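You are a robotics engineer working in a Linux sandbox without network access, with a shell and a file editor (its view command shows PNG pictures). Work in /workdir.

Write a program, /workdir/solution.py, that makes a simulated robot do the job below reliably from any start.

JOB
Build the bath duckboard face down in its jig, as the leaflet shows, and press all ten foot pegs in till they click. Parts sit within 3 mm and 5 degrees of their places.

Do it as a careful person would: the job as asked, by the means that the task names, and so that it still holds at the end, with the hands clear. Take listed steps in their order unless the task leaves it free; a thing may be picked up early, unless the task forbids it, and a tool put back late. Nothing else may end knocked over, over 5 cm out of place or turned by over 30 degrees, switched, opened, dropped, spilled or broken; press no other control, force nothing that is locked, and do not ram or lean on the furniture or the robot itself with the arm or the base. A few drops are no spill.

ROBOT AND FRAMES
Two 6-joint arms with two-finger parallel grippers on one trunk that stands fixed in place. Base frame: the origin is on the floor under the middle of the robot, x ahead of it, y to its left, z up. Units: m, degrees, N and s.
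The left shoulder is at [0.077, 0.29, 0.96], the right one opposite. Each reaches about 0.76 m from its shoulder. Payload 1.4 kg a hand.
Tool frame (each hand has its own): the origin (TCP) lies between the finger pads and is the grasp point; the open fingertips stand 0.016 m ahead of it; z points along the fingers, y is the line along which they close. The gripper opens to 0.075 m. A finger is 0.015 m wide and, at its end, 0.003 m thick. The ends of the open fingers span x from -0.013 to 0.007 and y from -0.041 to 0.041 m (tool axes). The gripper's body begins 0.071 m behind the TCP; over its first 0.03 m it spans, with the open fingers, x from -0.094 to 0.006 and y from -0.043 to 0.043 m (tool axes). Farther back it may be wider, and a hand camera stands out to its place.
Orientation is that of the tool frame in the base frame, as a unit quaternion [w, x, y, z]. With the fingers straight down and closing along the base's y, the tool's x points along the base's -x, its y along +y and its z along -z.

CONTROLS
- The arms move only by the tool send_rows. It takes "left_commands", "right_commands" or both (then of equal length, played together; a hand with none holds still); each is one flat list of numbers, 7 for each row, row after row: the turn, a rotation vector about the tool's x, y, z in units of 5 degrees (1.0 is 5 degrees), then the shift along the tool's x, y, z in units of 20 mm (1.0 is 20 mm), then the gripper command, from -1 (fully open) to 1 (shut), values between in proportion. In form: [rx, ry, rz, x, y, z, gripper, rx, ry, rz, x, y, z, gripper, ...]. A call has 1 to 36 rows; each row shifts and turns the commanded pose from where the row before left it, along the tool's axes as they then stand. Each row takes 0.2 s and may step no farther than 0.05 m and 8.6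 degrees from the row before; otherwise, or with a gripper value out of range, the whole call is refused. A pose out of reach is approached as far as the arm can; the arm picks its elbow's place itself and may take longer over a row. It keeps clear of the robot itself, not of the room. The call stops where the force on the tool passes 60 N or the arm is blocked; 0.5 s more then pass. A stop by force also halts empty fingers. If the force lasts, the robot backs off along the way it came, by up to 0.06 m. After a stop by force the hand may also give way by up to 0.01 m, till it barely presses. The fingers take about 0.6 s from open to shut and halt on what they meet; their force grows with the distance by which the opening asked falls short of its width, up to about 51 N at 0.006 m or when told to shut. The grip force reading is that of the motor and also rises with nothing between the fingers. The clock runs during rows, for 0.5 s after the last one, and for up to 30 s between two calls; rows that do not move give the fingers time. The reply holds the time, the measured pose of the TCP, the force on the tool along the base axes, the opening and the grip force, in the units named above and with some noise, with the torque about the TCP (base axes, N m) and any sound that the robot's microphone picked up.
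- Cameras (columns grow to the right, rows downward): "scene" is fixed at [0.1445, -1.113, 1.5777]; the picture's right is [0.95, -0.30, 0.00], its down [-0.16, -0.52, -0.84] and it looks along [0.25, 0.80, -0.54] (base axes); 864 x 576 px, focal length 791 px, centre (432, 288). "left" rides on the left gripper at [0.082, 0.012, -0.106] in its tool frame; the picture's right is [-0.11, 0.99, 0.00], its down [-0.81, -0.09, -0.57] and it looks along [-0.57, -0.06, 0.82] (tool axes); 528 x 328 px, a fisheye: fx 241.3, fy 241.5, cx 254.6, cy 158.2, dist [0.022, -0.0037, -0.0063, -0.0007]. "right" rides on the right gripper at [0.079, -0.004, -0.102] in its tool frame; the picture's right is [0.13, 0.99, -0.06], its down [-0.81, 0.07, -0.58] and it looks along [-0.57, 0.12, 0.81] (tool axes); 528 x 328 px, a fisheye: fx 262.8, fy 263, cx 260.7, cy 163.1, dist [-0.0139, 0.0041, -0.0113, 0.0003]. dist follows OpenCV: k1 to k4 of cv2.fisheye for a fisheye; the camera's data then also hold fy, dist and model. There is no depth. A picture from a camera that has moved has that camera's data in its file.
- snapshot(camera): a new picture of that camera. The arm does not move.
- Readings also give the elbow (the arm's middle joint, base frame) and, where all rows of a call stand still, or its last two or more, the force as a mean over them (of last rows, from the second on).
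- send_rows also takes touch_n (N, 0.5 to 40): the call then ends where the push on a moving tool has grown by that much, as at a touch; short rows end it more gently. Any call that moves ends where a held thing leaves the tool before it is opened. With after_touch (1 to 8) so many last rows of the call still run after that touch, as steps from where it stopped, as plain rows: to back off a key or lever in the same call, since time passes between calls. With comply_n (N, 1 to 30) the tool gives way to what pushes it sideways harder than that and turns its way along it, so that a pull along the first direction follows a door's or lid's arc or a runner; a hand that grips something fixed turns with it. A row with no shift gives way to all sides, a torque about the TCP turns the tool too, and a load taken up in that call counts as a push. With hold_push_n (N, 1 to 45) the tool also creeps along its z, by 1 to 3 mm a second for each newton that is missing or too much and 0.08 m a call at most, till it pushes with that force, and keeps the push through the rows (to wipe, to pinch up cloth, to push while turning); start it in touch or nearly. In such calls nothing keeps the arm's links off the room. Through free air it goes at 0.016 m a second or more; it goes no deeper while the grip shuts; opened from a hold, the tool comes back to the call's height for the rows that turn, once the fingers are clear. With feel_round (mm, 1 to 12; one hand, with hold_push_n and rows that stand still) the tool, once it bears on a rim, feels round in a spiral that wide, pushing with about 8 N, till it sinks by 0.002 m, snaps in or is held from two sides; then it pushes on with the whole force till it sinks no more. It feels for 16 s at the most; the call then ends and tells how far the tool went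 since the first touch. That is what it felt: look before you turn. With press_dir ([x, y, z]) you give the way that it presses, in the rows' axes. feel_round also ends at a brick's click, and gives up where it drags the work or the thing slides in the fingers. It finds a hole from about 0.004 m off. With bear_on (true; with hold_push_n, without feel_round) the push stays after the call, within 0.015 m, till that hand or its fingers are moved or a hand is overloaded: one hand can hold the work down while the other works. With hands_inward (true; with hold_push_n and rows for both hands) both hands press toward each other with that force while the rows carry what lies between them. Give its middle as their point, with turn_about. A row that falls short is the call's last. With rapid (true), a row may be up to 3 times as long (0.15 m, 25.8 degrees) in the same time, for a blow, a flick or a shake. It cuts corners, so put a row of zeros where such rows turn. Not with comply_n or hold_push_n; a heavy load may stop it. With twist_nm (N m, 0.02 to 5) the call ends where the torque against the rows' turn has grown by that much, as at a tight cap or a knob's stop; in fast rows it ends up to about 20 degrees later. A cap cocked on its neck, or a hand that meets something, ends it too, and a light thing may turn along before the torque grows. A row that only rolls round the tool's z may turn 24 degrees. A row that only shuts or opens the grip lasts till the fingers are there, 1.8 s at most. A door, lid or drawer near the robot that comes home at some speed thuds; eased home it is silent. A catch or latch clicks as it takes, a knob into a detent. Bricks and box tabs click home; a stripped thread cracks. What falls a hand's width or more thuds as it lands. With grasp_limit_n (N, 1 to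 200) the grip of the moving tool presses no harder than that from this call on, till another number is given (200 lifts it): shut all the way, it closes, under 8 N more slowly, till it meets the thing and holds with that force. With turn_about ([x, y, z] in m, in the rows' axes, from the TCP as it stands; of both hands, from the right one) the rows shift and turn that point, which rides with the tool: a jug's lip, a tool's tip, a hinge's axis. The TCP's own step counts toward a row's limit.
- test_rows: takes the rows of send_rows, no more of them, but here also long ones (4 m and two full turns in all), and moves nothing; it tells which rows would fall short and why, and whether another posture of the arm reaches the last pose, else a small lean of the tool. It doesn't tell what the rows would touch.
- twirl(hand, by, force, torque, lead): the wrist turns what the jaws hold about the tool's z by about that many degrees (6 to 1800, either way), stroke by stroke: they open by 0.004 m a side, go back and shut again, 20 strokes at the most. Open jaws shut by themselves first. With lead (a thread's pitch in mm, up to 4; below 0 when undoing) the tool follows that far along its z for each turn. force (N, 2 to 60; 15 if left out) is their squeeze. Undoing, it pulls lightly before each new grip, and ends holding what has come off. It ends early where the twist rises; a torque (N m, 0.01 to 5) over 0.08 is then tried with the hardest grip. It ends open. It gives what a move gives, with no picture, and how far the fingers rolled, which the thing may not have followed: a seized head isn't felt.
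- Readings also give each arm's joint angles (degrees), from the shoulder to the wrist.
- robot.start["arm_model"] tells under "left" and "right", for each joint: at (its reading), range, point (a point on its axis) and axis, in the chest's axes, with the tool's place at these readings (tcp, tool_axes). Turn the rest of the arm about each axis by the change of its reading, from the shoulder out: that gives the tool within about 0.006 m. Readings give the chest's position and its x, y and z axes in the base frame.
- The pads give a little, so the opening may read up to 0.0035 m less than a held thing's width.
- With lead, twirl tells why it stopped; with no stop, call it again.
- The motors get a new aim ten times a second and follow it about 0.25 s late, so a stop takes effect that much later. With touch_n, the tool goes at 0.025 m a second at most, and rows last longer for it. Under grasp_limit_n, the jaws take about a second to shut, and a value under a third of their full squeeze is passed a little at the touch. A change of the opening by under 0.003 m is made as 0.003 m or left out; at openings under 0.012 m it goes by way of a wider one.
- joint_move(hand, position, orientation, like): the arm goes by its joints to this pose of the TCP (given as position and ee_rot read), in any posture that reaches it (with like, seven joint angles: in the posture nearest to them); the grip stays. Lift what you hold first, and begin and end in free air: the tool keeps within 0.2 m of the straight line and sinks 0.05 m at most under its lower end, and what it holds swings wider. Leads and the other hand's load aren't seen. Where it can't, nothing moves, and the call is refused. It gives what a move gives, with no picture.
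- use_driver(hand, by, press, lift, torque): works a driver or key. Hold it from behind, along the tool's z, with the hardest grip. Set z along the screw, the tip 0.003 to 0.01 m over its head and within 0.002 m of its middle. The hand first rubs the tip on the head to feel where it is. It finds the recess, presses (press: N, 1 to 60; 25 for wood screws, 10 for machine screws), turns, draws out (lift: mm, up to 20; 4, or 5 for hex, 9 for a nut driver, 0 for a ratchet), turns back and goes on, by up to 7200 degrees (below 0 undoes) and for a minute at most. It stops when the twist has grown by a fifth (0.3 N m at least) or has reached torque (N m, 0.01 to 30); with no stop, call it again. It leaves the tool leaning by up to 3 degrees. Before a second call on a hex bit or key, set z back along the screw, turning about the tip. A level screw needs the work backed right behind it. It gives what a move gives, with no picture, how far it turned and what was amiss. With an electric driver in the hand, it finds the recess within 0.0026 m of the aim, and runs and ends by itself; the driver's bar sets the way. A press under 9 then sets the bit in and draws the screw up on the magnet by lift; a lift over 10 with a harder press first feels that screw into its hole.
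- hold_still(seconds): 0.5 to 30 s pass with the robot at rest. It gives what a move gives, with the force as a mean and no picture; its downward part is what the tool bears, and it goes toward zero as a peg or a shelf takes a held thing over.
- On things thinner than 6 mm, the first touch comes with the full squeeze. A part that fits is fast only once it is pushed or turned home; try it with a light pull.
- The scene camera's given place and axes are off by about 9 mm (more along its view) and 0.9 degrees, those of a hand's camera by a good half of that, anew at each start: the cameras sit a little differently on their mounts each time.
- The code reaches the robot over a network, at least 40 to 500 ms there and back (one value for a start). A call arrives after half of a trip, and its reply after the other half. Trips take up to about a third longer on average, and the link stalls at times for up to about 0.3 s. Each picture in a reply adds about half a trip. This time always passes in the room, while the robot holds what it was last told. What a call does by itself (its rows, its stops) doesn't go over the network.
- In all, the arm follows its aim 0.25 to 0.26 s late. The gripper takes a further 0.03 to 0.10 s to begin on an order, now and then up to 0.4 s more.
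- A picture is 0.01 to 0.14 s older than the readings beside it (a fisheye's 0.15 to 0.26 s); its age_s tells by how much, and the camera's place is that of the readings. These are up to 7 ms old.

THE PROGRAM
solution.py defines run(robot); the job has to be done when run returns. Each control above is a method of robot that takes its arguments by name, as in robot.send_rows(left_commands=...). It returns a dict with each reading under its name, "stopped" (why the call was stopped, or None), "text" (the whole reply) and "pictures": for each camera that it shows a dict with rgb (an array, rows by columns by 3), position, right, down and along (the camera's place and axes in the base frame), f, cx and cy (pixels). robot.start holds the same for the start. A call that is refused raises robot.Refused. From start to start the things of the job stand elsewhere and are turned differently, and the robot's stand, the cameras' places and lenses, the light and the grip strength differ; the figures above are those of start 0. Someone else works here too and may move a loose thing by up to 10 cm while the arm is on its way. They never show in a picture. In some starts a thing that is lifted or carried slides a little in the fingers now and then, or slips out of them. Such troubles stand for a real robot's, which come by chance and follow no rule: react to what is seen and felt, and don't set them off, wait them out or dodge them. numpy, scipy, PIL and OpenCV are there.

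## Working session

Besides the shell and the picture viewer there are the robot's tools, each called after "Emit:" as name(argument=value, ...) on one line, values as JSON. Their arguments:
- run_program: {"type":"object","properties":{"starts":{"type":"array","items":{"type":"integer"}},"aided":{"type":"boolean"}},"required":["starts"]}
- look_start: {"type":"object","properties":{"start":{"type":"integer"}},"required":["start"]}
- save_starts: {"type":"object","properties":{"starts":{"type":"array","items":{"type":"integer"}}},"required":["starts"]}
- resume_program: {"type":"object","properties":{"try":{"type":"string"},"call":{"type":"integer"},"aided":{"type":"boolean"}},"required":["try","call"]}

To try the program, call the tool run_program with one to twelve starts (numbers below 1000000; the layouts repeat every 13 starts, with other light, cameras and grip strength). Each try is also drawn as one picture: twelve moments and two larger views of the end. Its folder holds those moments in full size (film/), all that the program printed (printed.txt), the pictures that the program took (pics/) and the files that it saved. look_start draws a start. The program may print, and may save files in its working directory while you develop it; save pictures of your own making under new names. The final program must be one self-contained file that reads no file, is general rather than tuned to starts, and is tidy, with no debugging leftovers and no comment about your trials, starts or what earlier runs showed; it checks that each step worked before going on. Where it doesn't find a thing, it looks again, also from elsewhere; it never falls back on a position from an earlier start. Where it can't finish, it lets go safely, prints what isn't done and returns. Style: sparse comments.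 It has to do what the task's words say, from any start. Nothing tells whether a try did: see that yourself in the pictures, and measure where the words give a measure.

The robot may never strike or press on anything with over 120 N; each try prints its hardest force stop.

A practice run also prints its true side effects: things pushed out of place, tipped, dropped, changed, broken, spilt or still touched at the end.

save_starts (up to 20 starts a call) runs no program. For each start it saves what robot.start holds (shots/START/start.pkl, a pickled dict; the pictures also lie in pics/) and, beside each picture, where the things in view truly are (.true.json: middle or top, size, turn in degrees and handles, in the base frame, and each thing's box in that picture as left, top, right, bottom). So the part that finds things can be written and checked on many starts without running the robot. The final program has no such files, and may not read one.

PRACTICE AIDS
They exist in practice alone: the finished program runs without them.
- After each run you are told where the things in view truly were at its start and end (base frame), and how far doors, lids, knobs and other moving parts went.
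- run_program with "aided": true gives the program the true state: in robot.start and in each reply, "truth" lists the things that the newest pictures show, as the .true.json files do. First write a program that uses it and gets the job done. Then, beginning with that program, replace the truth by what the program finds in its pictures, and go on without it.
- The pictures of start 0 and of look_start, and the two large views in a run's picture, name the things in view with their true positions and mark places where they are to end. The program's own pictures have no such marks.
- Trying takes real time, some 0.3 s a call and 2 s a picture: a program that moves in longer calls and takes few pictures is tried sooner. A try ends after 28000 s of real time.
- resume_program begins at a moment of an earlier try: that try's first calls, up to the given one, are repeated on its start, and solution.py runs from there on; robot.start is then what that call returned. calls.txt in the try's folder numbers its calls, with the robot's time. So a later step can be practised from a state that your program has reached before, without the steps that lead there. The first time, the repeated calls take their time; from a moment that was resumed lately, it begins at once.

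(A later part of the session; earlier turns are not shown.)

```bash
cd /workdir && ls && wc -l src/*.py
```

```text
build.sh
cal.pkl
crop.py
dev.py
fingerfit.py
handeye.pkl
jigfit.py
mont.py
n.sh
obs5.pkl
pics
runs
shots
show.py
sim.py
solution.py
src
start0
t1.py
t10.py
t11.py
t12.py
t13.py
t2.py
t3.py
t4.py
t5.py
t6.py
t7.py
t8.py
t9.py
v
   97 src/arm.py
   94 src/belief.py
   54 src/cam.py
   61 src/debug.py
  119 src/find.py
   85 src/fit.py
  190 src/job.py
  126 src/kin.py
   61 src/old_fit.py
   80 src/pegs.py
   89 src/plan.py
  138 src/shapes.py
  213 src/world.py
   12 src/x1.py
   31 src/x2.py
   21 src/x3.py
   21 src/x4.py
   18 src/x5.py
   16 src/x6.py
   21 src/x7.py
   47 src/x_probe.py
 1594 total
```

```bash
cd /workdir && cat src/kin.py src/cam.py src/shapes.py
```

```text
import collections
import contextlib
import copy
import itertools

import cv2
import numpy as np
from numpy.linalg import inv, norm
from scipy import ndimage
from scipy.spatial.transform import Rotation

UP = np.array([0.0, 0.0, 1.0])
DEG = np.pi / 180
BASES = {"left": np.array([0.06, 0.3, 0.96]), "right": np.array([0.06, -0.3, 0.96])}
LINKS = np.array([0.02, 0.264, 0.25224, 0.074])
CRANK = -13.76 * DEG
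TOOL = np.array([0.044, 0.0, 0.1663])
LOWEST = np.array([-140, -80, 20, -87, -85, -116]) * DEG
HIGHEST = np.array([140, 116, 170, 87, 85, 116]) * DEG


def unit(v):
    return v / norm(v, axis=-1, keepdims=True)


def rot(vector):
    return cv2.Rodrigues(np.asarray(vector, float))[0]


def rotvec(matrix):
    return Rotation.from_matrix(matrix).as_rotvec()


def wrap(angle, period=2 * np.pi):
    return (angle + period / 2) % period - period / 2


def heading(yaw):
    return np.array([np.cos(yaw), np.sin(yaw), 0.0])


def pose(R, p):
    T = np.zeros(np.broadcast_shapes(np.shape(R)[:-2], np.shape(p)[:-1]) + (4, 4))
    T[..., :3, :3], T[..., :3, 3], T[..., 3, 3] = R, p, 1
    return T


def apply(T, points):
    return np.asarray(points) @ np.swapaxes(T[..., :3, :3], -1, -2) + (T[:3, 3] if T.ndim == 2 else T[..., None, :3, 3])


def nudge(step):
    return pose(rot(step[:3]), step[3:6])


def six(T):
    return np.r_[rotvec(T[:3, :3]), T[:3, 3]]


def shift(vector):
    return pose(np.eye(3), vector)


def yaw_of(T):
    return np.arctan2(T[1, 0], T[0, 0])


def about(axis, angle):
    """Turns about a base axis (0, 1 or 2), for one angle or an array of them."""
    angle = np.asarray(angle, float)
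    i, j = (axis + 1) % 3, (axis + 2) % 3
    R = np.zeros(angle.shape + (3, 3))
    R[..., axis, axis] = 1
    R[..., i, i] = R[..., j, j] = np.cos(angle)
    R[..., j, i], R[..., i, j] = np.sin(angle), -np.sin(angle)
    return R


def tool_axes(yaw, tilt=0.0, lean=0.0):
    """Fingers down, then tilted ahead about their closing line, then leant to the left."""
    return about(2, yaw) @ about(0, lean) @ about(1, np.pi - np.asarray(tilt))


def joints_at(side, q):
    """Shoulder, elbow and the two wrist points."""
    out = heading(q[0])
    angles = np.array([np.pi / 2, q[1], q[1] + q[2] + CRANK, q[1] + q[2] + q[3]])[:, None]
    return BASES[side] + np.cumsum(LINKS[:, None] * (np.sin(angles) * out + np.cos(angles) * UP), 0)


def forward(side, q):
    R = about(2, q[0]) @ about(1, q[1] + q[2] + q[3]) @ about(0, -q[4]) @ about(2, q[5])
    return pose(R, joints_at(side, q)[3] + R @ TOOL)


def inverse(side, T):
    """Joint angles for one tool pose or many."""
    R = T[..., :3, :3]
    wrist = T[..., :3, 3] - R @ TOOL - BASES[side]
    yaw = np.arctan2(wrist[..., 1], wrist[..., 0])
    local = about(2, -yaw) @ R
    pitch = np.arctan2(local[..., 0, 2], local[..., 2, 2]) % (2 * np.pi)
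    r = np.hypot(wrist[..., 0], wrist[..., 1]) - LINKS[0] - LINKS[3] * np.sin(pitch)
    z = wrist[..., 2] - LINKS[3] * np.cos(pitch)
    upper, fore = LINKS[1:3]
    bend = np.arccos(np.clip((r * r + z * z - upper ** 2 - fore ** 2) / (2 * upper * fore), -1, 1))
    lift = np.arctan2(r, z) - np.arctan2(fore * np.sin(bend), upper + fore * np.cos(bend))
    return np.stack([yaw, lift, bend - CRANK, pitch - lift - bend + CRANK, np.arcsin(np.clip(local[..., 1, 2], -1, 1)),
                     np.arctan2(local[..., 1, 0], local[..., 1, 1])], -1)


def jacobian(side, q, point=(0, 0, 0)):
    """Shift of a tool point (rows 0-2) and turn (rows 3-5) per joint, in base axes."""
    T, (shoulder, elbow, wrist, flange) = forward(side, q), joints_at(side, q)
    across = heading(q[0] + np.pi / 2)
    axes = np.array([UP, across, across, across, np.cross(unit(flange - wrist), across), T[:3, 2]])
    pivots = np.array([BASES[side], shoulder, elbow, wrist, flange, flange])
    return np.r_[np.cross(axes, apply(T, point) - pivots).T, axes.T]


def levers(q):
    """Lever of the hand's weight about each joint."""
    upper, fore, hand = np.moveaxis(np.cumsum(q[..., 1:4], -1), -1, 0)
    wrist = 0.14 * np.sin(hand)
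    elbow = wrist + LINKS[2] * np.sin(fore + CRANK)
    return np.stack([0 * hand, elbow + LINKS[1] * np.sin(upper), elbow, wrist, 0.07 * np.sin(q[..., 4]), 0 * hand], -1)


class View:
    """A picture with its lens; T is the camera's pose in the room."""

    def __init__(self, picture):
        self.rgb = cv2.GaussianBlur(np.asarray(picture["rgb"], np.float32), (0, 0), 0.6)
        axes = np.array([picture[k] for k in ("right", "down", "along")], float).T
        self.T = pose(Rotation.from_matrix(axes).as_matrix(), picture["position"])
        self.focal = np.array([picture["f"], picture.get("fy", picture["f"])], float)
        self.centre = np.array([picture["cx"], picture["cy"]], float) - 0.5
        self.dist = np.asarray(picture["dist"], float) if picture.get("model") == "fisheye" else None
        self.usable = np.zeros(self.rgb.shape[:2], np.float32)
        self.usable[3:-3, 3:-3] = 1
        if self.dist is not None:
            v, u = np.indices(self.usable.shape)
            self.usable[np.hypot(u - u.mean(), v - v.mean()) > 0.95 * u.mean()] = 0

    def bend(self, angle):
        a2, k = angle * angle, self.dist
        return angle * (1 + a2 * (k[0] + a2 * (k[1] + a2 * (k[2] + a2 * k[3]))))

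    def project(self, points):
        local = apply(inv(self.T), points)
        if self.dist is None:
            return local[..., :2] / np.maximum(local[..., 2:], 0.02) * self.focal + self.centre
        radius = np.maximum(np.hypot(local[..., 0], local[..., 1]), 1e-9)
        angle = np.arctan2(radius, local[..., 2])
        bent = self.bend(np.minimum(angle, 1.25)) + np.maximum(angle - 1.25, 0)
        return local[..., :2] * (bent / radius)[..., None] * self.focal + self.centre

    def on_level(self, points, z):
        """Where the sight lines through points meet a level."""
        rays = points - self.T[:3, 3]
        return self.T[:3, 3] + rays * (z - self.T[2, 3]) / rays[..., 2:]

    def without(self, lumps, grow=3):
        """The same view with the outlines of some convex point sets ruled out."""
        other = copy.copy(self)
        other.usable = self.usable.copy()
        for lump in lumps:
            lump = lump[apply(inv(self.T), lump)[:, 2] > 0.005]
            if len(lump) > 2:
                hull = cv2.convexHull(np.int32(np.round(self.project(lump))))
                cv2.fillConvexPoly(other.usable, hull, 0)
                cv2.polylines(other.usable, [hull], True, 0, 2 * grow)
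        return other


def sample(image, uv):
    uv = np.asarray(uv, np.float32)
    if uv.ndim == 2:
        return sample(image, uv[None])[0] if len(uv) else np.zeros((0,) + image.shape[2:])
    return cv2.remap(image, uv, None, cv2.INTER_LINEAR)


DARK, BRIGHT, ANY = 1, -1, 0
CORNERS = np.mgrid[-1:2:2, -1:2:2, -1:2:2].reshape(3, -1).T
PLATE, MAT = 0.010, 0.008
PITCH, SPAN = 0.042, 0.065
SLAT, BATTEN, BLOCK = (0.24, 0.032, 0.014), (0.224, 0.024, 0.018), (0.173, 0.126, 0.025)
NOTCH, BORE = 0.004, 0.00345
HEAD_R, HEAD_H, SHANK_R, PEG_L = 0.0085, 0.010, 0.003, 0.032
SLAT_HOLES = np.array([[-SPAN, 0, 0], [SPAN, 0, 0]])
BATTEN_HOLES = np.array([[k * PITCH, 0, 0] for k in range(-2, 3)])
BLOCK_HOLES = np.array([[(k // 3 - 1.5) * 0.048, (1 - k % 3) * 0.048, 0] for k in range(10)])


class Shape:
    """Edge samples of a rigid thing, and the boxes it is made of. Its origin is the middle of its top."""

    def __init__(self, scale=1.0):
        self.scale, self.rows, self.boxes = scale, [], []

    def edge(self, a, b, faces, outward, kind, gap):
        length = norm(b - a)
        count = max(1, int(length / gap))
        margin = min(0.0025, 0.4 * length) / length
        for t in (np.linspace(margin, 1 - margin, count) if count > 1 else [0.5]):
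            self.rows.append(np.concatenate([a + t * (b - a), (b - a) / length, *faces, outward, [kind]]))

    def box(self, centre, size, kind, gap, top_only=False):
        centre, half, axes = np.asarray(centre, float), np.asarray(size) / 2, np.eye(3)
        self.boxes.append(np.r_[centre, half])
        for k, i, j in ((0, 1, 2), (1, 0, 2), (2, 0, 1)):
            for a, b in itertools.product((-axes[i], axes[i]), (-axes[j], axes[j])):
                middle, along = centre + half * (a + b), half[k] * axes[k]
                if not top_only:
                    self.edge(middle - along, middle + along, (a, b), a + b, kind, gap)
                elif b[2] > 0:
                    self.edge(middle - along, middle + along, (UP, -UP), a, kind, gap)

    def holes(self, centres, count):
        for centre, angle in itertools.product(centres, np.arange(count) * 2 * np.pi / count):
            out = heading(angle)
            self.rows.append(np.concatenate([centre + BORE * out, heading(angle + np.pi / 2), UP, -UP, out, [DARK]]))

    def done(self):
        self.rows, self.boxes = np.array(self.rows), np.reshape(self.boxes, (-1, 6)) * self.scale
        self.rows[:, :3] *= self.scale
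        return self

    def outline(self, eye):
        """Points, tangents, outward directions and kinds of the edges that an eye sees."""
        point, tangent, a, b, outward, kind = np.split(self.rows, [3, 6, 9, 12, 15], axis=1)
        sight = eye - point
        keep = (sight * a).sum(1) * (sight * b).sum(1) < 0
        keep[keep] = ~self.hides(eye, point[keep], -1e-4)
        return point[keep], tangent[keep], outward[keep], kind[keep, 0]

    def hides(self, eye, points, grow):
        rays = points - eye
        rays = np.where(np.abs(rays) < 1e-9, 1e-9, rays)[:, None]
        middle, half = (self.boxes[:, :3] - eye) / rays, (self.boxes[:, 3:] + grow) / np.abs(rays)
        enter, leave = (middle - half).max(2), (middle + half).min(2)
        return ((enter < leave) & (enter > 0) & (enter < 1)).any(1)

    def distance(self, points):
        beyond = np.abs(points[..., None, :] - self.boxes[:, :3]) - self.boxes[:, 3:]
        return (norm(np.maximum(beyond, 0), axis=-1) + np.minimum(beyond.max(-1), 0)).min(-1)


class PegShape(Shape):
    """A round head, and below it a shank with a ball end."""

    def __init__(self, scale):
        super().__init__(scale)
        self.boxes = scale * np.array([[0, 0, -HEAD_H / 2, 0.9 * HEAD_R, 0.9 * HEAD_R, HEAD_H / 2],
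                                       [0, 0, -PEG_L / 2, SHANK_R, SHANK_R, PEG_L / 2]])

    def outline(self, eye):
        eye, rows = eye / self.scale, []
        across, ball = unit(np.cross(UP, eye) + 1e-9), (SHANK_R - PEG_L) * UP
        for z, face in ((0, 1), (-HEAD_H, -1)):
            for out in map(heading, np.arange(28) * np.pi / 14):
                point = HEAD_R * out + z * UP
                behind_shank = face < 0 and eye[2] < z and abs(point @ across) < SHANK_R + 0.001
                if (eye - point) @ out * face * (eye[2] - z) < 0 and not behind_shank:
                    rows.append([*point, -out[1], out[0], 0, *(out + face * UP), DARK])
        for out in (across, -across):
            rows += [[*(HEAD_R * out - z * UP), *UP, *out, DARK] for z in np.linspace(0.2, 0.8, 4) * HEAD_H]
            for z in np.linspace(-HEAD_H - 0.003, ball[2], 9):
                point = SHANK_R * out + z * UP
                rows.append([*point, *UP, *out, ANY])
        onward = unit(np.cross(across, eye - ball))
        for angle in np.linspace(0.15, 0.85, 6) * np.pi:
            out = np.cos(angle) * across + np.sin(angle) * onward
            rows.append([*(ball + SHANK_R * out), *(np.cos(angle) * onward - np.sin(angle) * across), *out, ANY])
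        point, tangent, outward, kind = np.split(np.array(rows), [3, 6, 9], axis=1)
        crossing = point + (eye - point) * (-HEAD_H - point[:, 2:]) / (eye[2] - point[:, 2:] + 1e-9)
        keep = (kind[:, 0] == DARK) | (eye[2] < -HEAD_H) | (np.hypot(*crossing.T[:2]) > HEAD_R + 0.001)
        return point[keep] * self.scale, tangent[keep], outward[keep], kind[keep, 0]


def jig_shape(scale):
    shape = Shape(scale)
    shape.box([0, 0, -PLATE / 2], [0.2682, 0.2382, PLATE], BRIGHT, 0.014, top_only=True)
    for end in (-1, 1):
        shape.box([end * 0.125, 0, 0.00265], [0.0079, 0.1992, 0.0053], DARK, 0.012)
        for k in range(6):
            shape.box([end * 0.105, (k - 2.5) * PITCH, 0.00265], [0.0193, 0.0083, 0.0053], DARK, 0.0056)
        for side, pair in itertools.product((-1, 1), (-1, 1)):
            shape.box([end * SPAN + pair * 0.0165, side * 0.108, 0.0103], [0.0075, 0.009, 0.0206], DARK, 0.0044)
    return shape.done()


def drilled_shape(scale, size, holes):
    shape = Shape(scale)
    shape.box([0, 0, -size[2] / 2], size, ANY, 0.01, top_only=True)
    shape.holes(holes, 16 if len(holes) < 3 else 10)
    return shape.done()


def finger_shape(width):
    shape = Shape()
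    front = np.array([[7, -0.3, 16], [7, 2.8, 16], [7, 7.6, -10.9], [7, 19.0, -38.2]]) / 1000
    back = np.array([[-4.2, -0.4, 16], [-63.9, 2.95, -50]]) / 1000
    for mirror in np.array([[1, 1, 1], [1, -1, 1]]):
        for (a, b), outward, gap in ((front[:2], UP, 0.003), (front[1:3], [0, 1, 0], 0.0025),
                                     (front[2:], [0, 1, 0], 0.0028), (back, [0, -1, 0], 0.007)):
            a, b = ([a, b] + np.array([0, width / 2, 0])) * mirror
            shape.edge(a, b, (UP, -UP), outward * mirror, DARK, gap)
    return shape.done()


def hand_lumps(width):
    """The fingers and the gripper's body as convex point sets in the tool frame."""
    levels = [(0.016, -0.005, 0.003), (-0.011, -0.030, 0.0078), (-0.052, -0.068, 0.025), (-0.066, -0.085, 0.025)]
    rings = [np.array([[x, width / 2 + y, z] for x in np.linspace(0.007, back, 4) for y in (0, thick)])
             for z, back, thick in levels]
    lumps = [np.r_[a, b] * [1, side, 1] for a, b in zip(rings, rings[1:]) for side in (-1, 1)]
    return lumps + [np.mgrid[-0.094:0.007:4j, -0.055:0.055:5j, -0.11:-0.062:2j].reshape(3, -1).T]
```

```bash
cd /workdir && cat src/arm.py src/plan.py
```

```text
OPEN = 0.075
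STIFFNESS = np.array([80, 80, 80, 20, 20, 20])
DITHER = np.array([0.52, 0.85, -0.72, 0.6, -0.55, 0.4]) * DEG
FADE = np.linspace(2.5, 0.9, 10)


class Failure(Exception):
    """A step did not work out."""


class Arm:
    """Moves one arm by true poses. A fading dither frees its joints from their friction."""

    def __init__(self, robot, side, belief):
        self.robot, self.side, self.belief = robot, side, belief
        self.q, self.bias, self.way = np.zeros(6), np.zeros(6), np.zeros(6)
        self.read(robot.start)
        self.aim = forward(side, self.q)
        self.opening, self.goal = OPEN, self.q
        self.held, self.hold = None, None

    @property
    def T(self):
        return self.belief.hand(self.side, self.q, self.way)

    def motors(self, T):
        return self.belief.motors(self.side, T)

    def read(self, reply):
        angles = np.delete(reply[self.side + "_joint angles"], 2) - [0, 0, 0, 0, 90, 0]
        q = angles * DEG * ([-1, 1, 1, 1, 1, -1] if self.side == "left" else [1, 1, 1, 1, -1, 1])
        T, turn = forward(self.side, q), Rotation.from_quat(np.roll(reply[self.side + "_ee_rot"], -1))
        error = np.r_[reply[self.side + "_position"] - T[:3, 3], rotvec(turn.as_matrix() @ T[:3, :3].T), np.zeros(6)]
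        weight = np.repeat([8, 1, 1.3], [3, 3, 6])
        q += np.linalg.lstsq(np.r_[jacobian(self.side, q), np.eye(6)] * weight[:, None], error * weight, rcond=None)[0]
        self.belief.moved(self.side, np.abs(q - self.q).max())
        self.q, self.width, self.reply = q, reply[self.side + "_grip_width"], reply

    def send(self, commands, **options):
        """Plays joint commands as rows; returns all that the replies said."""
        rows, said = [], ""
        for q in commands:
            goal = forward(self.side, np.clip(q, LOWEST - 2 * DEG, HIGHEST + 2 * DEG))
            step = six(inv(self.aim) @ goal)
            for left in range(int(max(norm(step[:3]) / (8.4 * DEG), norm(step[3:]) / 0.048)) + 1, 0, -1):
                step = six(inv(self.aim) @ goal) / left
                self.aim = self.aim @ nudge(step)
                rows.append([*step[:3] / (5 * DEG), *step[3:] / 0.02, 1 - 2 * self.opening / OPEN])
        for first in range(0, len(rows), 36):
            self.read(self.robot.send_rows(**{self.side + "_commands": np.ravel(rows[first:first + 36]).tolist()}, **options))
            said += self.reply["text"]
            if self.reply["stopped"]:
                note("STOP", self.reply["stopped"])
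                self.aim, self.goal = forward(self.side, self.q), self.q
                raise Failure(self.reply["stopped"])
        return said

    def follow(self, path, shake=0.0, fade=True, load=0.0):
        """Runs along motor angles, with a dither on the way and one that fades at the end."""
        sizes = np.r_[np.full(len(path), shake), FADE if fade else [], 0]
        path = np.r_[path, [path[-1]] * (len(sizes) - len(path))]
        self.goal = path[-1]
        said = self.send(path - self.bias + load + np.outer(sizes * (-1) ** np.arange(len(sizes))[::-1], DITHER))
        self.way = np.tanh((self.goal + load - self.q) / (0.3 * DEG)) * (not fade)
        return said

    def glide(self, *poses, pace=0.004, fade=True, push=0.0):
        """Goes through poses in straight lines, bearing down by push newtons."""
        start, path = self.belief.hand(self.side, self.goal), []
        for T in poses:
            step = six(inv(start) @ T)
            count = int(max(norm(step[3:]), 0.15 * norm(step[:3])) / pace) + 1
            path += [start @ nudge(step * k / count) for k in range(1, count + 1)]
            start = T
        return self.follow(self.motors(np.array(path)), 1.9, fade, self.load(-push * UP))

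    def learn(self):
        """In free air, takes note of how far the joints hang off their commands."""
        self.bias += 0.55 * np.clip(self.q - self.goal, -DEG, DEG)

    def settle(self, T):
        self.glide(T, pace=0.006)
        self.learn()

    def rise(self, height, pace=0.006):
        self.goal = self.q
        self.glide(self.T, shift(height * UP) @ self.T, pace=pace, fade=False)

    def load(self, force, point=(0, 0, 0)):
        """The lead of the commands that makes a tool point push with this force."""
        return jacobian(self.side, self.q, point)[:3].T @ force / STIFFNESS

    def grip(self, opening, limit=200):
        self.opening = opening
        return self.send([inverse(self.side, self.aim)] * (2 if opening else 5), grasp_limit_n=limit)


PADS = np.array([0.001, 0, 0.011])


class Thing:
    def __init__(self, kind, shape, T):
        self.kind, self.shape, self.T, self.failures = kind, shape, T, 0

    @property
    def place(self):
        return self.T[:3, 3]

    def lumps(self):
        """Short convex pieces that together cover it."""
        pieces = []
        for box in self.shape.boxes:
            count = int(box[3] / 0.012) + 1
            pieces += [apply(self.T, box[:3] + box[3:] * ([2 * k + 1 - count, 0, 0] + CORNERS) / [count, 1, 1])
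                       for k in range(count)]
        return pieces


def solid(size, T):
    shape = Shape()
    shape.box([0, 0, 0], size, ANY, 1.0)
    return Thing("furniture", shape.done(), T)


def hand_balls(width):
    """Points (tool frame) with radii that outline the hand, its camera and its wrist."""
    balls = []
    for z in (16, 12, 7, 2, -4, -11, -20, -30, -41, -52):
        back, thick = np.interp(-z, [-16, 11, 52], [-6, -30, -68]), np.interp(-z, [-16, 11, 52], [3, 7.7, 24.5])
        for x, y in itertools.product(np.linspace(7, back, 3 if z > 5 else 5), (0, thick)):
            balls += [[x, side * (500 * width + y), z, 0 if z > 0 else 2] for side in (-1, 1)]
    balls += [[x, y, -73, 7] for x in (-92, -45, 4) for y in np.linspace(-45, 45, 7)]
    balls += [[79, y, -120, 22] for y in (-6, 14)] + [[40, 0, -135, 12], [-44, 0, -120, 45], [-44, 0, -190, 50]]
    return np.array(balls) / 1000


def clearance(poses, balls, things, floor):
    """Least distance of the balls from the things and the floor, for each pose."""
    points = apply(poses, balls[:, :3])
    gaps = np.minimum(points[..., 2] - floor, 0.1)
    for thing in things:
        local = apply(inv(thing.T), points)
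        near = (np.abs(local) < (np.abs(thing.shape.boxes[:, :3]) + thing.shape.boxes[:, 3:]).max(0) + 0.07).all(-1)
        gaps[near] = np.minimum(gaps[near], thing.shape.distance(local[near]))
    return (gaps - balls[:, 3]).min(-1)


def strain(arm, poses, lift=0.04):
    """A cost that grows near the joints' limits, at these poses and just above them."""
    room = np.inf
    for q in (arm.motors(poses), arm.motors(shift(lift * UP) @ poses)):
        room = np.minimum(room, np.minimum(q - LOWEST, HIGHEST - q))
    cost = (np.maximum(1 - room / (np.array([10, 10, 22, 10, 15, 15]) * DEG), 0) ** 2).sum(-1)
    return np.where(room.min(-1) > 1.5 * DEG, 2 * cost, np.inf)


def crowding(gap, wanted=0.003):
    return np.where(gap > -0.0015, 3 * np.maximum(1 - gap / wanted, 0) ** 2, np.inf)


def cheapest(costs, extra):
    """Index and cost of the best choice; the dear extra cost is worked out only as far as needed."""
    order = np.argsort(costs)[:np.isfinite(costs).sum()]
    best, least = None, np.inf
    for first in range(0, min(len(order), 3000), 100):
        some = order[first:first + 100]
        if costs[some[0]] >= least:
            break
        total = costs[some] + extra(some)
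        if total.min() < least:
            best, least = some[total.argmin()], total.min()
    return best, least


def choices(*axes):
    return [axis.ravel() for axis in np.meshgrid(*axes, indexing="ij")]


def tips_at(R, middle, lowest, width):
    """Tool poses with the pads' ends over a point and the lowest fingertip corner at a height."""
    corners = np.array([[x, side * width / 2, 0.016] for x in (-0.005, 0.007) for side in (-1, 1)])
    T = pose(R, middle - R @ PADS)
    T[..., 2, 3] = lowest - (R[..., 2, :] @ corners.T).min(-1)
    return T
```

```bash
cd /workdir && cat src/world.py src/belief.py
```

```text
class Bench:
    """The two arms, what they know of the things on the table, and how they get about and look."""

    def __init__(self, robot):
        self.robot = robot
        self.belief = Belief(View(robot.start["pictures"]["scene"]).T)
        self.arms = [Arm(robot, side, self.belief) for side in BASES]
        for arm in self.arms:
            self.belief.mounts[arm.side] = inv(arm.aim) @ View(robot.start["pictures"][arm.side]).T
        self.things = [solid([0.34, 0.86, 0.12], shift([0, 0, 0.81]))]
        self.jig = self.block = None

    @property
    def scale(self):
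        return self.belief.scale

    @property
    def level(self):
        return self.belief.level

    def all_of(self, *kinds):
        return [thing for thing in self.things if thing.kind in kinds]

    def gap(self, poses, width, skip=(), floor=None):
        things = [thing for thing in self.things if thing not in skip]
        return clearance(poses, hand_balls(width), things, self.level if floor is None else floor)

    def swing(self, arm, q, fade=False):
        """Goes to motor angles along an arch that clears the things."""
        balls = hand_balls(arm.width)
        if arm.held:
            load = np.concatenate(Thing("load", arm.held.shape, arm.hold).lumps())
            balls = np.r_[balls, np.c_[load, np.zeros(len(load))]]
        things = [thing for thing in self.things if thing is not arm.held]
        best = None
        for arch, fold in ((0, 0), (4, 0), (8, 0), (14, 0), (14, 12), (22, 22), (35, 35), (25, 0)):
            detour = np.array([0, -arch, fold, 0, 0, 0]) * DEG
            count = int(norm((np.abs(q - arm.goal) + 2 * np.abs(detour)) * [2, 2, 1.5, 1, 1, 1]) / (7 * DEG)) + 3
            t = (1 - np.cos(np.linspace(0, np.pi, min(count, 33))))[:, None] / 2
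            path = arm.goal + t * (q - arm.goal) + detour * np.abs(np.sin(np.pi * t)) ** 0.7
            gaps = clearance(np.array([self.belief.hand(arm.side, step) for step in path]), balls, things, self.level)
            short = (np.minimum(0.035, np.minimum(gaps[0] + 0.04 * t, gaps[-1] + 0.04 * (1 - t)))[:, 0] - gaps).max()
            if best is None or short < best[0]:
                best = short, path
            if short < 0.004:
                break
        arm.follow(best[1][1:], fade=fade)

    def rest(self, arm, turn=60):
        return np.array([turn if arm.side == "left" else -turn, 0, 95, 80, 0, 0]) * DEG

    def park(self, arm, turn=60):
        if np.abs(arm.goal - self.rest(arm, turn)).max() > 3 * DEG:
            self.swing(arm, self.rest(arm, turn))

    def travel(self, arm, T):
        for other in self.arms:
            if other is not arm:
                self.park(other)
        self.swing(arm, arm.motors(T), fade=True)
        arm.learn()

    def arm_lumps(self, side, q):
        T, ball = self.belief.hand(side, q), unit(np.r_[CORNERS, np.eye(3), -np.eye(3)])
        chain = [BASES[side] - 0.08 * UP, *joints_at(side, q), apply(T, [-0.04, 0, -0.07])]
        lumps = [np.r_[a + 0.055 * ball, b + 0.055 * ball] for a, b in zip(chain, chain[1:])]
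        return lumps + [np.r_[chain[-1] + 0.07 * ball, apply(T, hand_balls(OPEN)[:, :3]), apply(T, [0.08, 0, -0.12] + 0.03 * ball)]]

    def picture(self, name):
        return View(self.robot.snapshot(camera=name)["pictures"][name])

    def locate(self, view, arm=None, state=None, width=None, count=600):
        """Masks the robot in a view, and corrects the camera's pose by the jig where that shows."""
        name = arm.side if arm else "scene"
        state = state or (arm and (arm.q, arm.way))
        view.T = self.belief.camera(name, state)
        lumps = [lump for other in self.arms if other is not arm for lump in self.arm_lumps(other.side, other.q)]
        if arm:
            lumps += [apply(self.belief.hand(name, *state), lump) for lump in hand_lumps(width or arm.width)]
            if arm.held:
                arm.held.T = arm.T @ arm.hold
        view = view.without(lumps)
        view.on_jig = None
        if self.jig:
            H, doubt = self.belief.expect(name, state)
            found = search(view, self.jig.shape, self.jig.T, doubt, self.all_of("slat", "batten", "peg"), count)
            view.on_jig = found.support > 0.6 and found.count > 35
            note("  jig", name, found.support, found.count, found.step * U6, (found.step @ inv(doubt) @ found.step))
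            if view.on_jig:
                self.belief.update(H, doubt, found)
                self.follow_jig()
                view.T = self.belief.camera(name, state)
        keep(self, view)
        return view

    def follow_jig(self):
        before = self.jig.T
        riders = [thing for thing in self.all_of("slat", "batten", "peg") if self.in_jig(thing)]
        self.jig.T, self.jig.shape = self.belief.jig(), jig_shape(self.scale)
        for thing in riders:
            thing.T = self.jig.T @ inv(before) @ thing.T

    def in_jig(self, thing):
        return (np.abs(apply(inv(self.jig.T), thing.place)) < [0.12, 0.11, 0.07]).all()

    def look(self, arm):
        return self.locate(self.picture(arm.side), arm)

    def viewpoint(self, arm, point, distance, yaw=None):
        """A tool pose from which the hand's camera looks down on a point, clear of the fingers."""
        turn, tilt, lean = choices(np.arange(-180, 180, 10) * DEG, np.arange(-30, 41, 5) * DEG, np.arange(-30, 31, 10) * DEG)
        R, ray = tool_axes(turn, tilt, lean), about(1, -20 * DEG) @ UP
        for reach in distance + np.arange(0, 0.25, 0.03):
            poses = pose(R, point - R @ (self.belief.mounts[arm.side][:3, 3] + reach * ray))
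            costs = 3 * np.arccos(np.clip(-(R @ ray)[:, 2], -1, 1)) ** 2 + 0.5 * np.abs(lean) + 0.3 * strain(arm, poses, 0)
            costs += 0.1 * np.abs(arm.motors(poses) - arm.q).max(1) if yaw is None else 0.6 * np.abs(wrap(turn - yaw))
            best, _ = cheapest(costs, lambda some: np.where(self.gap(poses[some], OPEN, floor=self.level + 0.04) > 0.02, 0, np.inf))
            if best is not None:
                return poses[best]
        raise Failure("no place to look from")

    def look_at(self, arm, point, distance=0.24, yaw=None):
        self.travel(arm, self.viewpoint(arm, point, distance, yaw))
        return self.look(arm)

    def refit(self, view, thing, spread, least=0.6):
        others = [other for other in self.all_of("jig", "block", "slat", "batten", "peg") if other is not thing]
        found = search(view, thing.shape, thing.T, spread, others, 300)
        note("  refit", thing.kind, found.support, found.count, found.step * U6)
        if found.support > least and found.count > 15:
            thing.T = found.T
        return thing.T is found.T

    def see_held(self, arm, spread):
        view = self.look(arm)
        arm.held.T = arm.T @ arm.hold
        if not self.refit(view, arm.held, spread, 0.7) and not self.refit(view, arm.held, [4, 10, 2, 6, 2, 4]):
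            raise Failure("it is not in the hand as it should be")
        arm.hold = inv(arm.T) @ arm.held.T
        return view

    def hover(self, arm, thing, grasp, spread):
        """Stops above a thing and makes sure of its place; grasp gives the tool's pose for it."""
        self.travel(arm, shift(0.033 * UP) @ grasp())
        for _ in range(3):
            if not self.refit(self.look(arm), thing, spread):
                raise Failure("it is not where it was")
            if norm((grasp() - arm.T)[:2, 3]) < 0.004 and norm(six(inv(arm.T) @ grasp())[:3]) < 3 * DEG:
                return
            arm.settle(shift(0.025 * UP) @ grasp())

    def let_go(self, arm, room=0.007):
        arm.held = None
        arm.grip(min(arm.width + room, OPEN))
        arm.rise(max(0.01, self.level + 0.08 - arm.T[2, 3]))

    def overviews(self):
        """Scene pictures, with the arms turned out of the way first one way and then others."""
        probe = View(self.robot.start["pictures"]["scene"])
        area = probe.project(np.mgrid[0.28:0.7:0.03, -0.5:0.65:0.03, self.level:self.level + 0.01].reshape(3, -1).T)
        turns, weight = (60, 40, 80, 100, 20, 0), np.ones(len(area))
        hidden = [np.array([sample(probe.without(self.arm_lumps(arm.side, self.rest(arm, turn))).usable, area) < 0.5
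                            for turn in turns]) for arm in self.arms]
        for _ in range(2):
            picks = [(masks @ weight + 2 * np.arange(len(turns))).argmin() for masks in hidden]
            for arm, pick in zip(self.arms, picks):
                self.park(arm, turns[pick])
            weight += 20 * (hidden[0][picks[0]] | hidden[1][picks[1]])
            yield self.locate(self.picture("scene"))

    def views(self):
        """Ever more pictures of the whole table: the scene camera's, then the hands'."""
        yield from self.overviews()
        for x, y in itertools.product((0.52, 0.36), (0.1, 0.3, 0.5, -0.1, -0.3, -0.45)):
            with contextlib.suppress(Failure):
                yield self.look_at(self.arms[y < 0], np.array([x, y, self.level]), 0.33)

    def seek_jig(self):
        for view in self.views():
            found = find_jig(view, self.level, self.scale)
            if found.support > 0.65 and found.count > 120:
                if not self.jig:
                    self.jig = Thing("jig", None, found.T)
                    self.things.append(self.jig)
                self.belief.put_jig(pose(found.T[:3, :3], view.on_level(found.T[:3, 3], self.level + PLATE)))
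                self.follow_jig()
                self.locate(self.picture("scene"))
                return
        raise Failure("the jig was not found")

    def calibrate(self, arm):
        """Finds where the hand's camera sits by the fingers, and the arm's errors by the jig."""
        outward = np.arctan2(*(self.jig.place - BASES[arm.side])[1::-1])
        shots = []
        for opening, distance, turn in ((0.075, 0.30, 0), (0.048, 0.25, -70), (0.021, 0.22, 0), (0.036, 0.25, 70)):
            arm.opening = opening
            self.travel(arm, self.viewpoint(arm, self.jig.place, distance, outward + turn * DEG))
            shots.append((self.picture(arm.side), (arm.q, arm.way), arm.width))
        for view, _, _ in shots:
            view.T = self.belief.mounts[arm.side]
        doubt = covariance([0.4, 0.4, 0.4, 5, 4, 5])
        guesses = [search(view, finger_shape(width), np.eye(4), doubt, count=3000).T for view, _, width in shots]
        T = max(guesses, key=lambda guess: sum(fit(view, finger_shape(width), guess, doubt / 100, reaches=(2,)).count
                                               for view, _, width in shots))
        fits = [fit(view, finger_shape(width), np.eye(4), doubt, reaches=(3, 2, 2), step=six(T)) for view, _, width in shots]
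        step = np.linalg.solve(inv(doubt) + sum(found.information for found in fits),
                               sum((found.information + inv(doubt)) @ found.step for found in fits))
        note("mount", arm.side, step * U6, [found.support for found in fits])
        self.belief.mounts[arm.side] = inv(nudge(step)) @ self.belief.mounts[arm.side]
        if sum(self.locate(view, arm, state, width, 6000).on_jig for view, state, width in shots) < 2:
            raise Failure("the jig was not seen from the hand")


class Belief:
    """Kalman estimate of the parts' scale, the jig's place and the errors of the arms and cameras."""

    def __init__(self, scene_pose):
        mm = 0.001
        spreads = {"scale": [0.04], "level": [0.015], "jig": [0.1] * 3,
                   "scene": [0.7 * DEG] * 3 + [6 * mm, 6 * mm, 12 * mm]}
        for side in BASES:
            spreads.update({(side, "base"): [0.3 * DEG] * 3 + [4 * mm] * 3,
                            (side, "joints"): np.array([1, 1, 1, 3, 2.5, 3]) * DEG,
                            (side, "sag"): np.array([0.01, 2, 3, 4, 4, 0.01]) * DEG,
                            (side, "play"): np.full(6, 0.1 * DEG),
                            (side, "tool"): [0.6 * DEG] * 3 + [1.5 * mm] * 3,
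                            (side, "drift"): np.array([0.12, 0.08, 0.1, 0.2, 0.2, 0.2]) * DEG})
        ends = np.cumsum([len(s) for s in spreads.values()])
        self.index = {key: np.arange(end - len(s), end) for (key, s), end in zip(spreads.items(), ends)}
        self.spread = np.concatenate(list(spreads.values()))
        self.x, self.P = np.zeros(ends[-1]), np.diag(self.spread ** 2)
        self.x[:2] = 0.97, 0.745
        self.scene_pose, self.mounts = scene_pose, {}

    @property
    def scale(self):
        return self.x[0]

    @property
    def level(self):
        """Height of the mat's top."""
        return self.x[1]

    def hand(self, side, q, way=0.0, x=None):
        """True tool pose at motor angles q, when the joints last moved the given way."""
        x = self.x if x is None else x
        base, joints, sag, play, tool, drift = (x[self.index[side, key]] for key in
                                                ("base", "joints", "sag", "play", "tool", "drift"))
        T = forward(side, q + joints + sag * levers(q) - play * way + drift)
        T[:3, 3] -= BASES[side]
        return pose(rot(base[:3]), base[3:] + BASES[side]) @ T @ nudge(tool)

    def motors(self, side, T):
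        """Motor angles for one true tool pose or many."""
        base, joints, sag, tool, drift = (self.x[self.index[side, key]] for key in ("base", "joints", "sag", "tool", "drift"))
        q = inverse(side, shift(BASES[side]) @ inv(pose(rot(base[:3]), base[3:] + BASES[side])) @ T @ inv(nudge(tool)))
        q = q - joints - drift
        return q - sag * levers(q - sag * levers(q))

    def camera(self, name, state, x=None):
        x = self.x if x is None else x
        if name == "scene":
            return self.scene_pose @ nudge(x[self.index["scene"]])
        return self.hand(name, *state, x) @ self.mounts[name]

    def jig(self, x=None):
        scale, level, px, py, yaw = (self.x if x is None else x)[:5]
        return pose(about(2, yaw), [px, py, level + scale * PLATE])

    def put_jig(self, T):
        k = self.index["jig"]
        self.x[k] = T[0, 3], T[1, 3], self.x[k[2]] + wrap(yaw_of(T) - self.x[k[2]], np.pi)
        self.P[k], self.P[:, k] = 0, 0
        self.loosen_jig(0.015)

    def loosen_jig(self, distance):
        k = self.index["jig"]
        self.P[k, k] += np.array([distance, distance, distance / 0.2]) ** 2

    def moved(self, side, travel):
        k, keep = self.index[side, "drift"], np.exp(-0.1 - travel / (25 * DEG))
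        self.x[k] *= keep
        self.P[k] *= keep
        self.P[:, k] *= keep
        self.P[k, k] += (1 - keep ** 2) * self.spread[k] ** 2

    def expect(self, camera, state):
        """How each unknown shifts the jig as that camera sees it, and the doubt that follows."""
        frame = inv(self.jig()) @ self.camera(camera, state)
        H = np.zeros((6, len(self.x)))
        for key, index in self.index.items():
            if key in ("scale", "level", "jig", camera) or key[0] == camera:
                for k in index:
                    x = self.x.copy()
                    x[k] += 1e-5
                    seen = inv(self.camera(camera, state, x)) @ self.jig(x)
                    seen[:3, 3] *= self.x[0] / x[0]
                    H[:, k] = six(frame @ seen) / 1e-5
        return H, H @ self.P @ H.T + covariance([0.12, 0.12, 0.05, 0.2, 0.2, 0.4])

    def update(self, H, doubt, found):
        gain = self.P @ H.T
        self.x = self.x + gain @ np.linalg.solve(doubt, found.step)
        self.P = self.P - gain @ np.linalg.solve(found.information @ doubt + np.eye(6), found.information) @ gain.T
        self.P = (self.P + self.P.T) / 2
```

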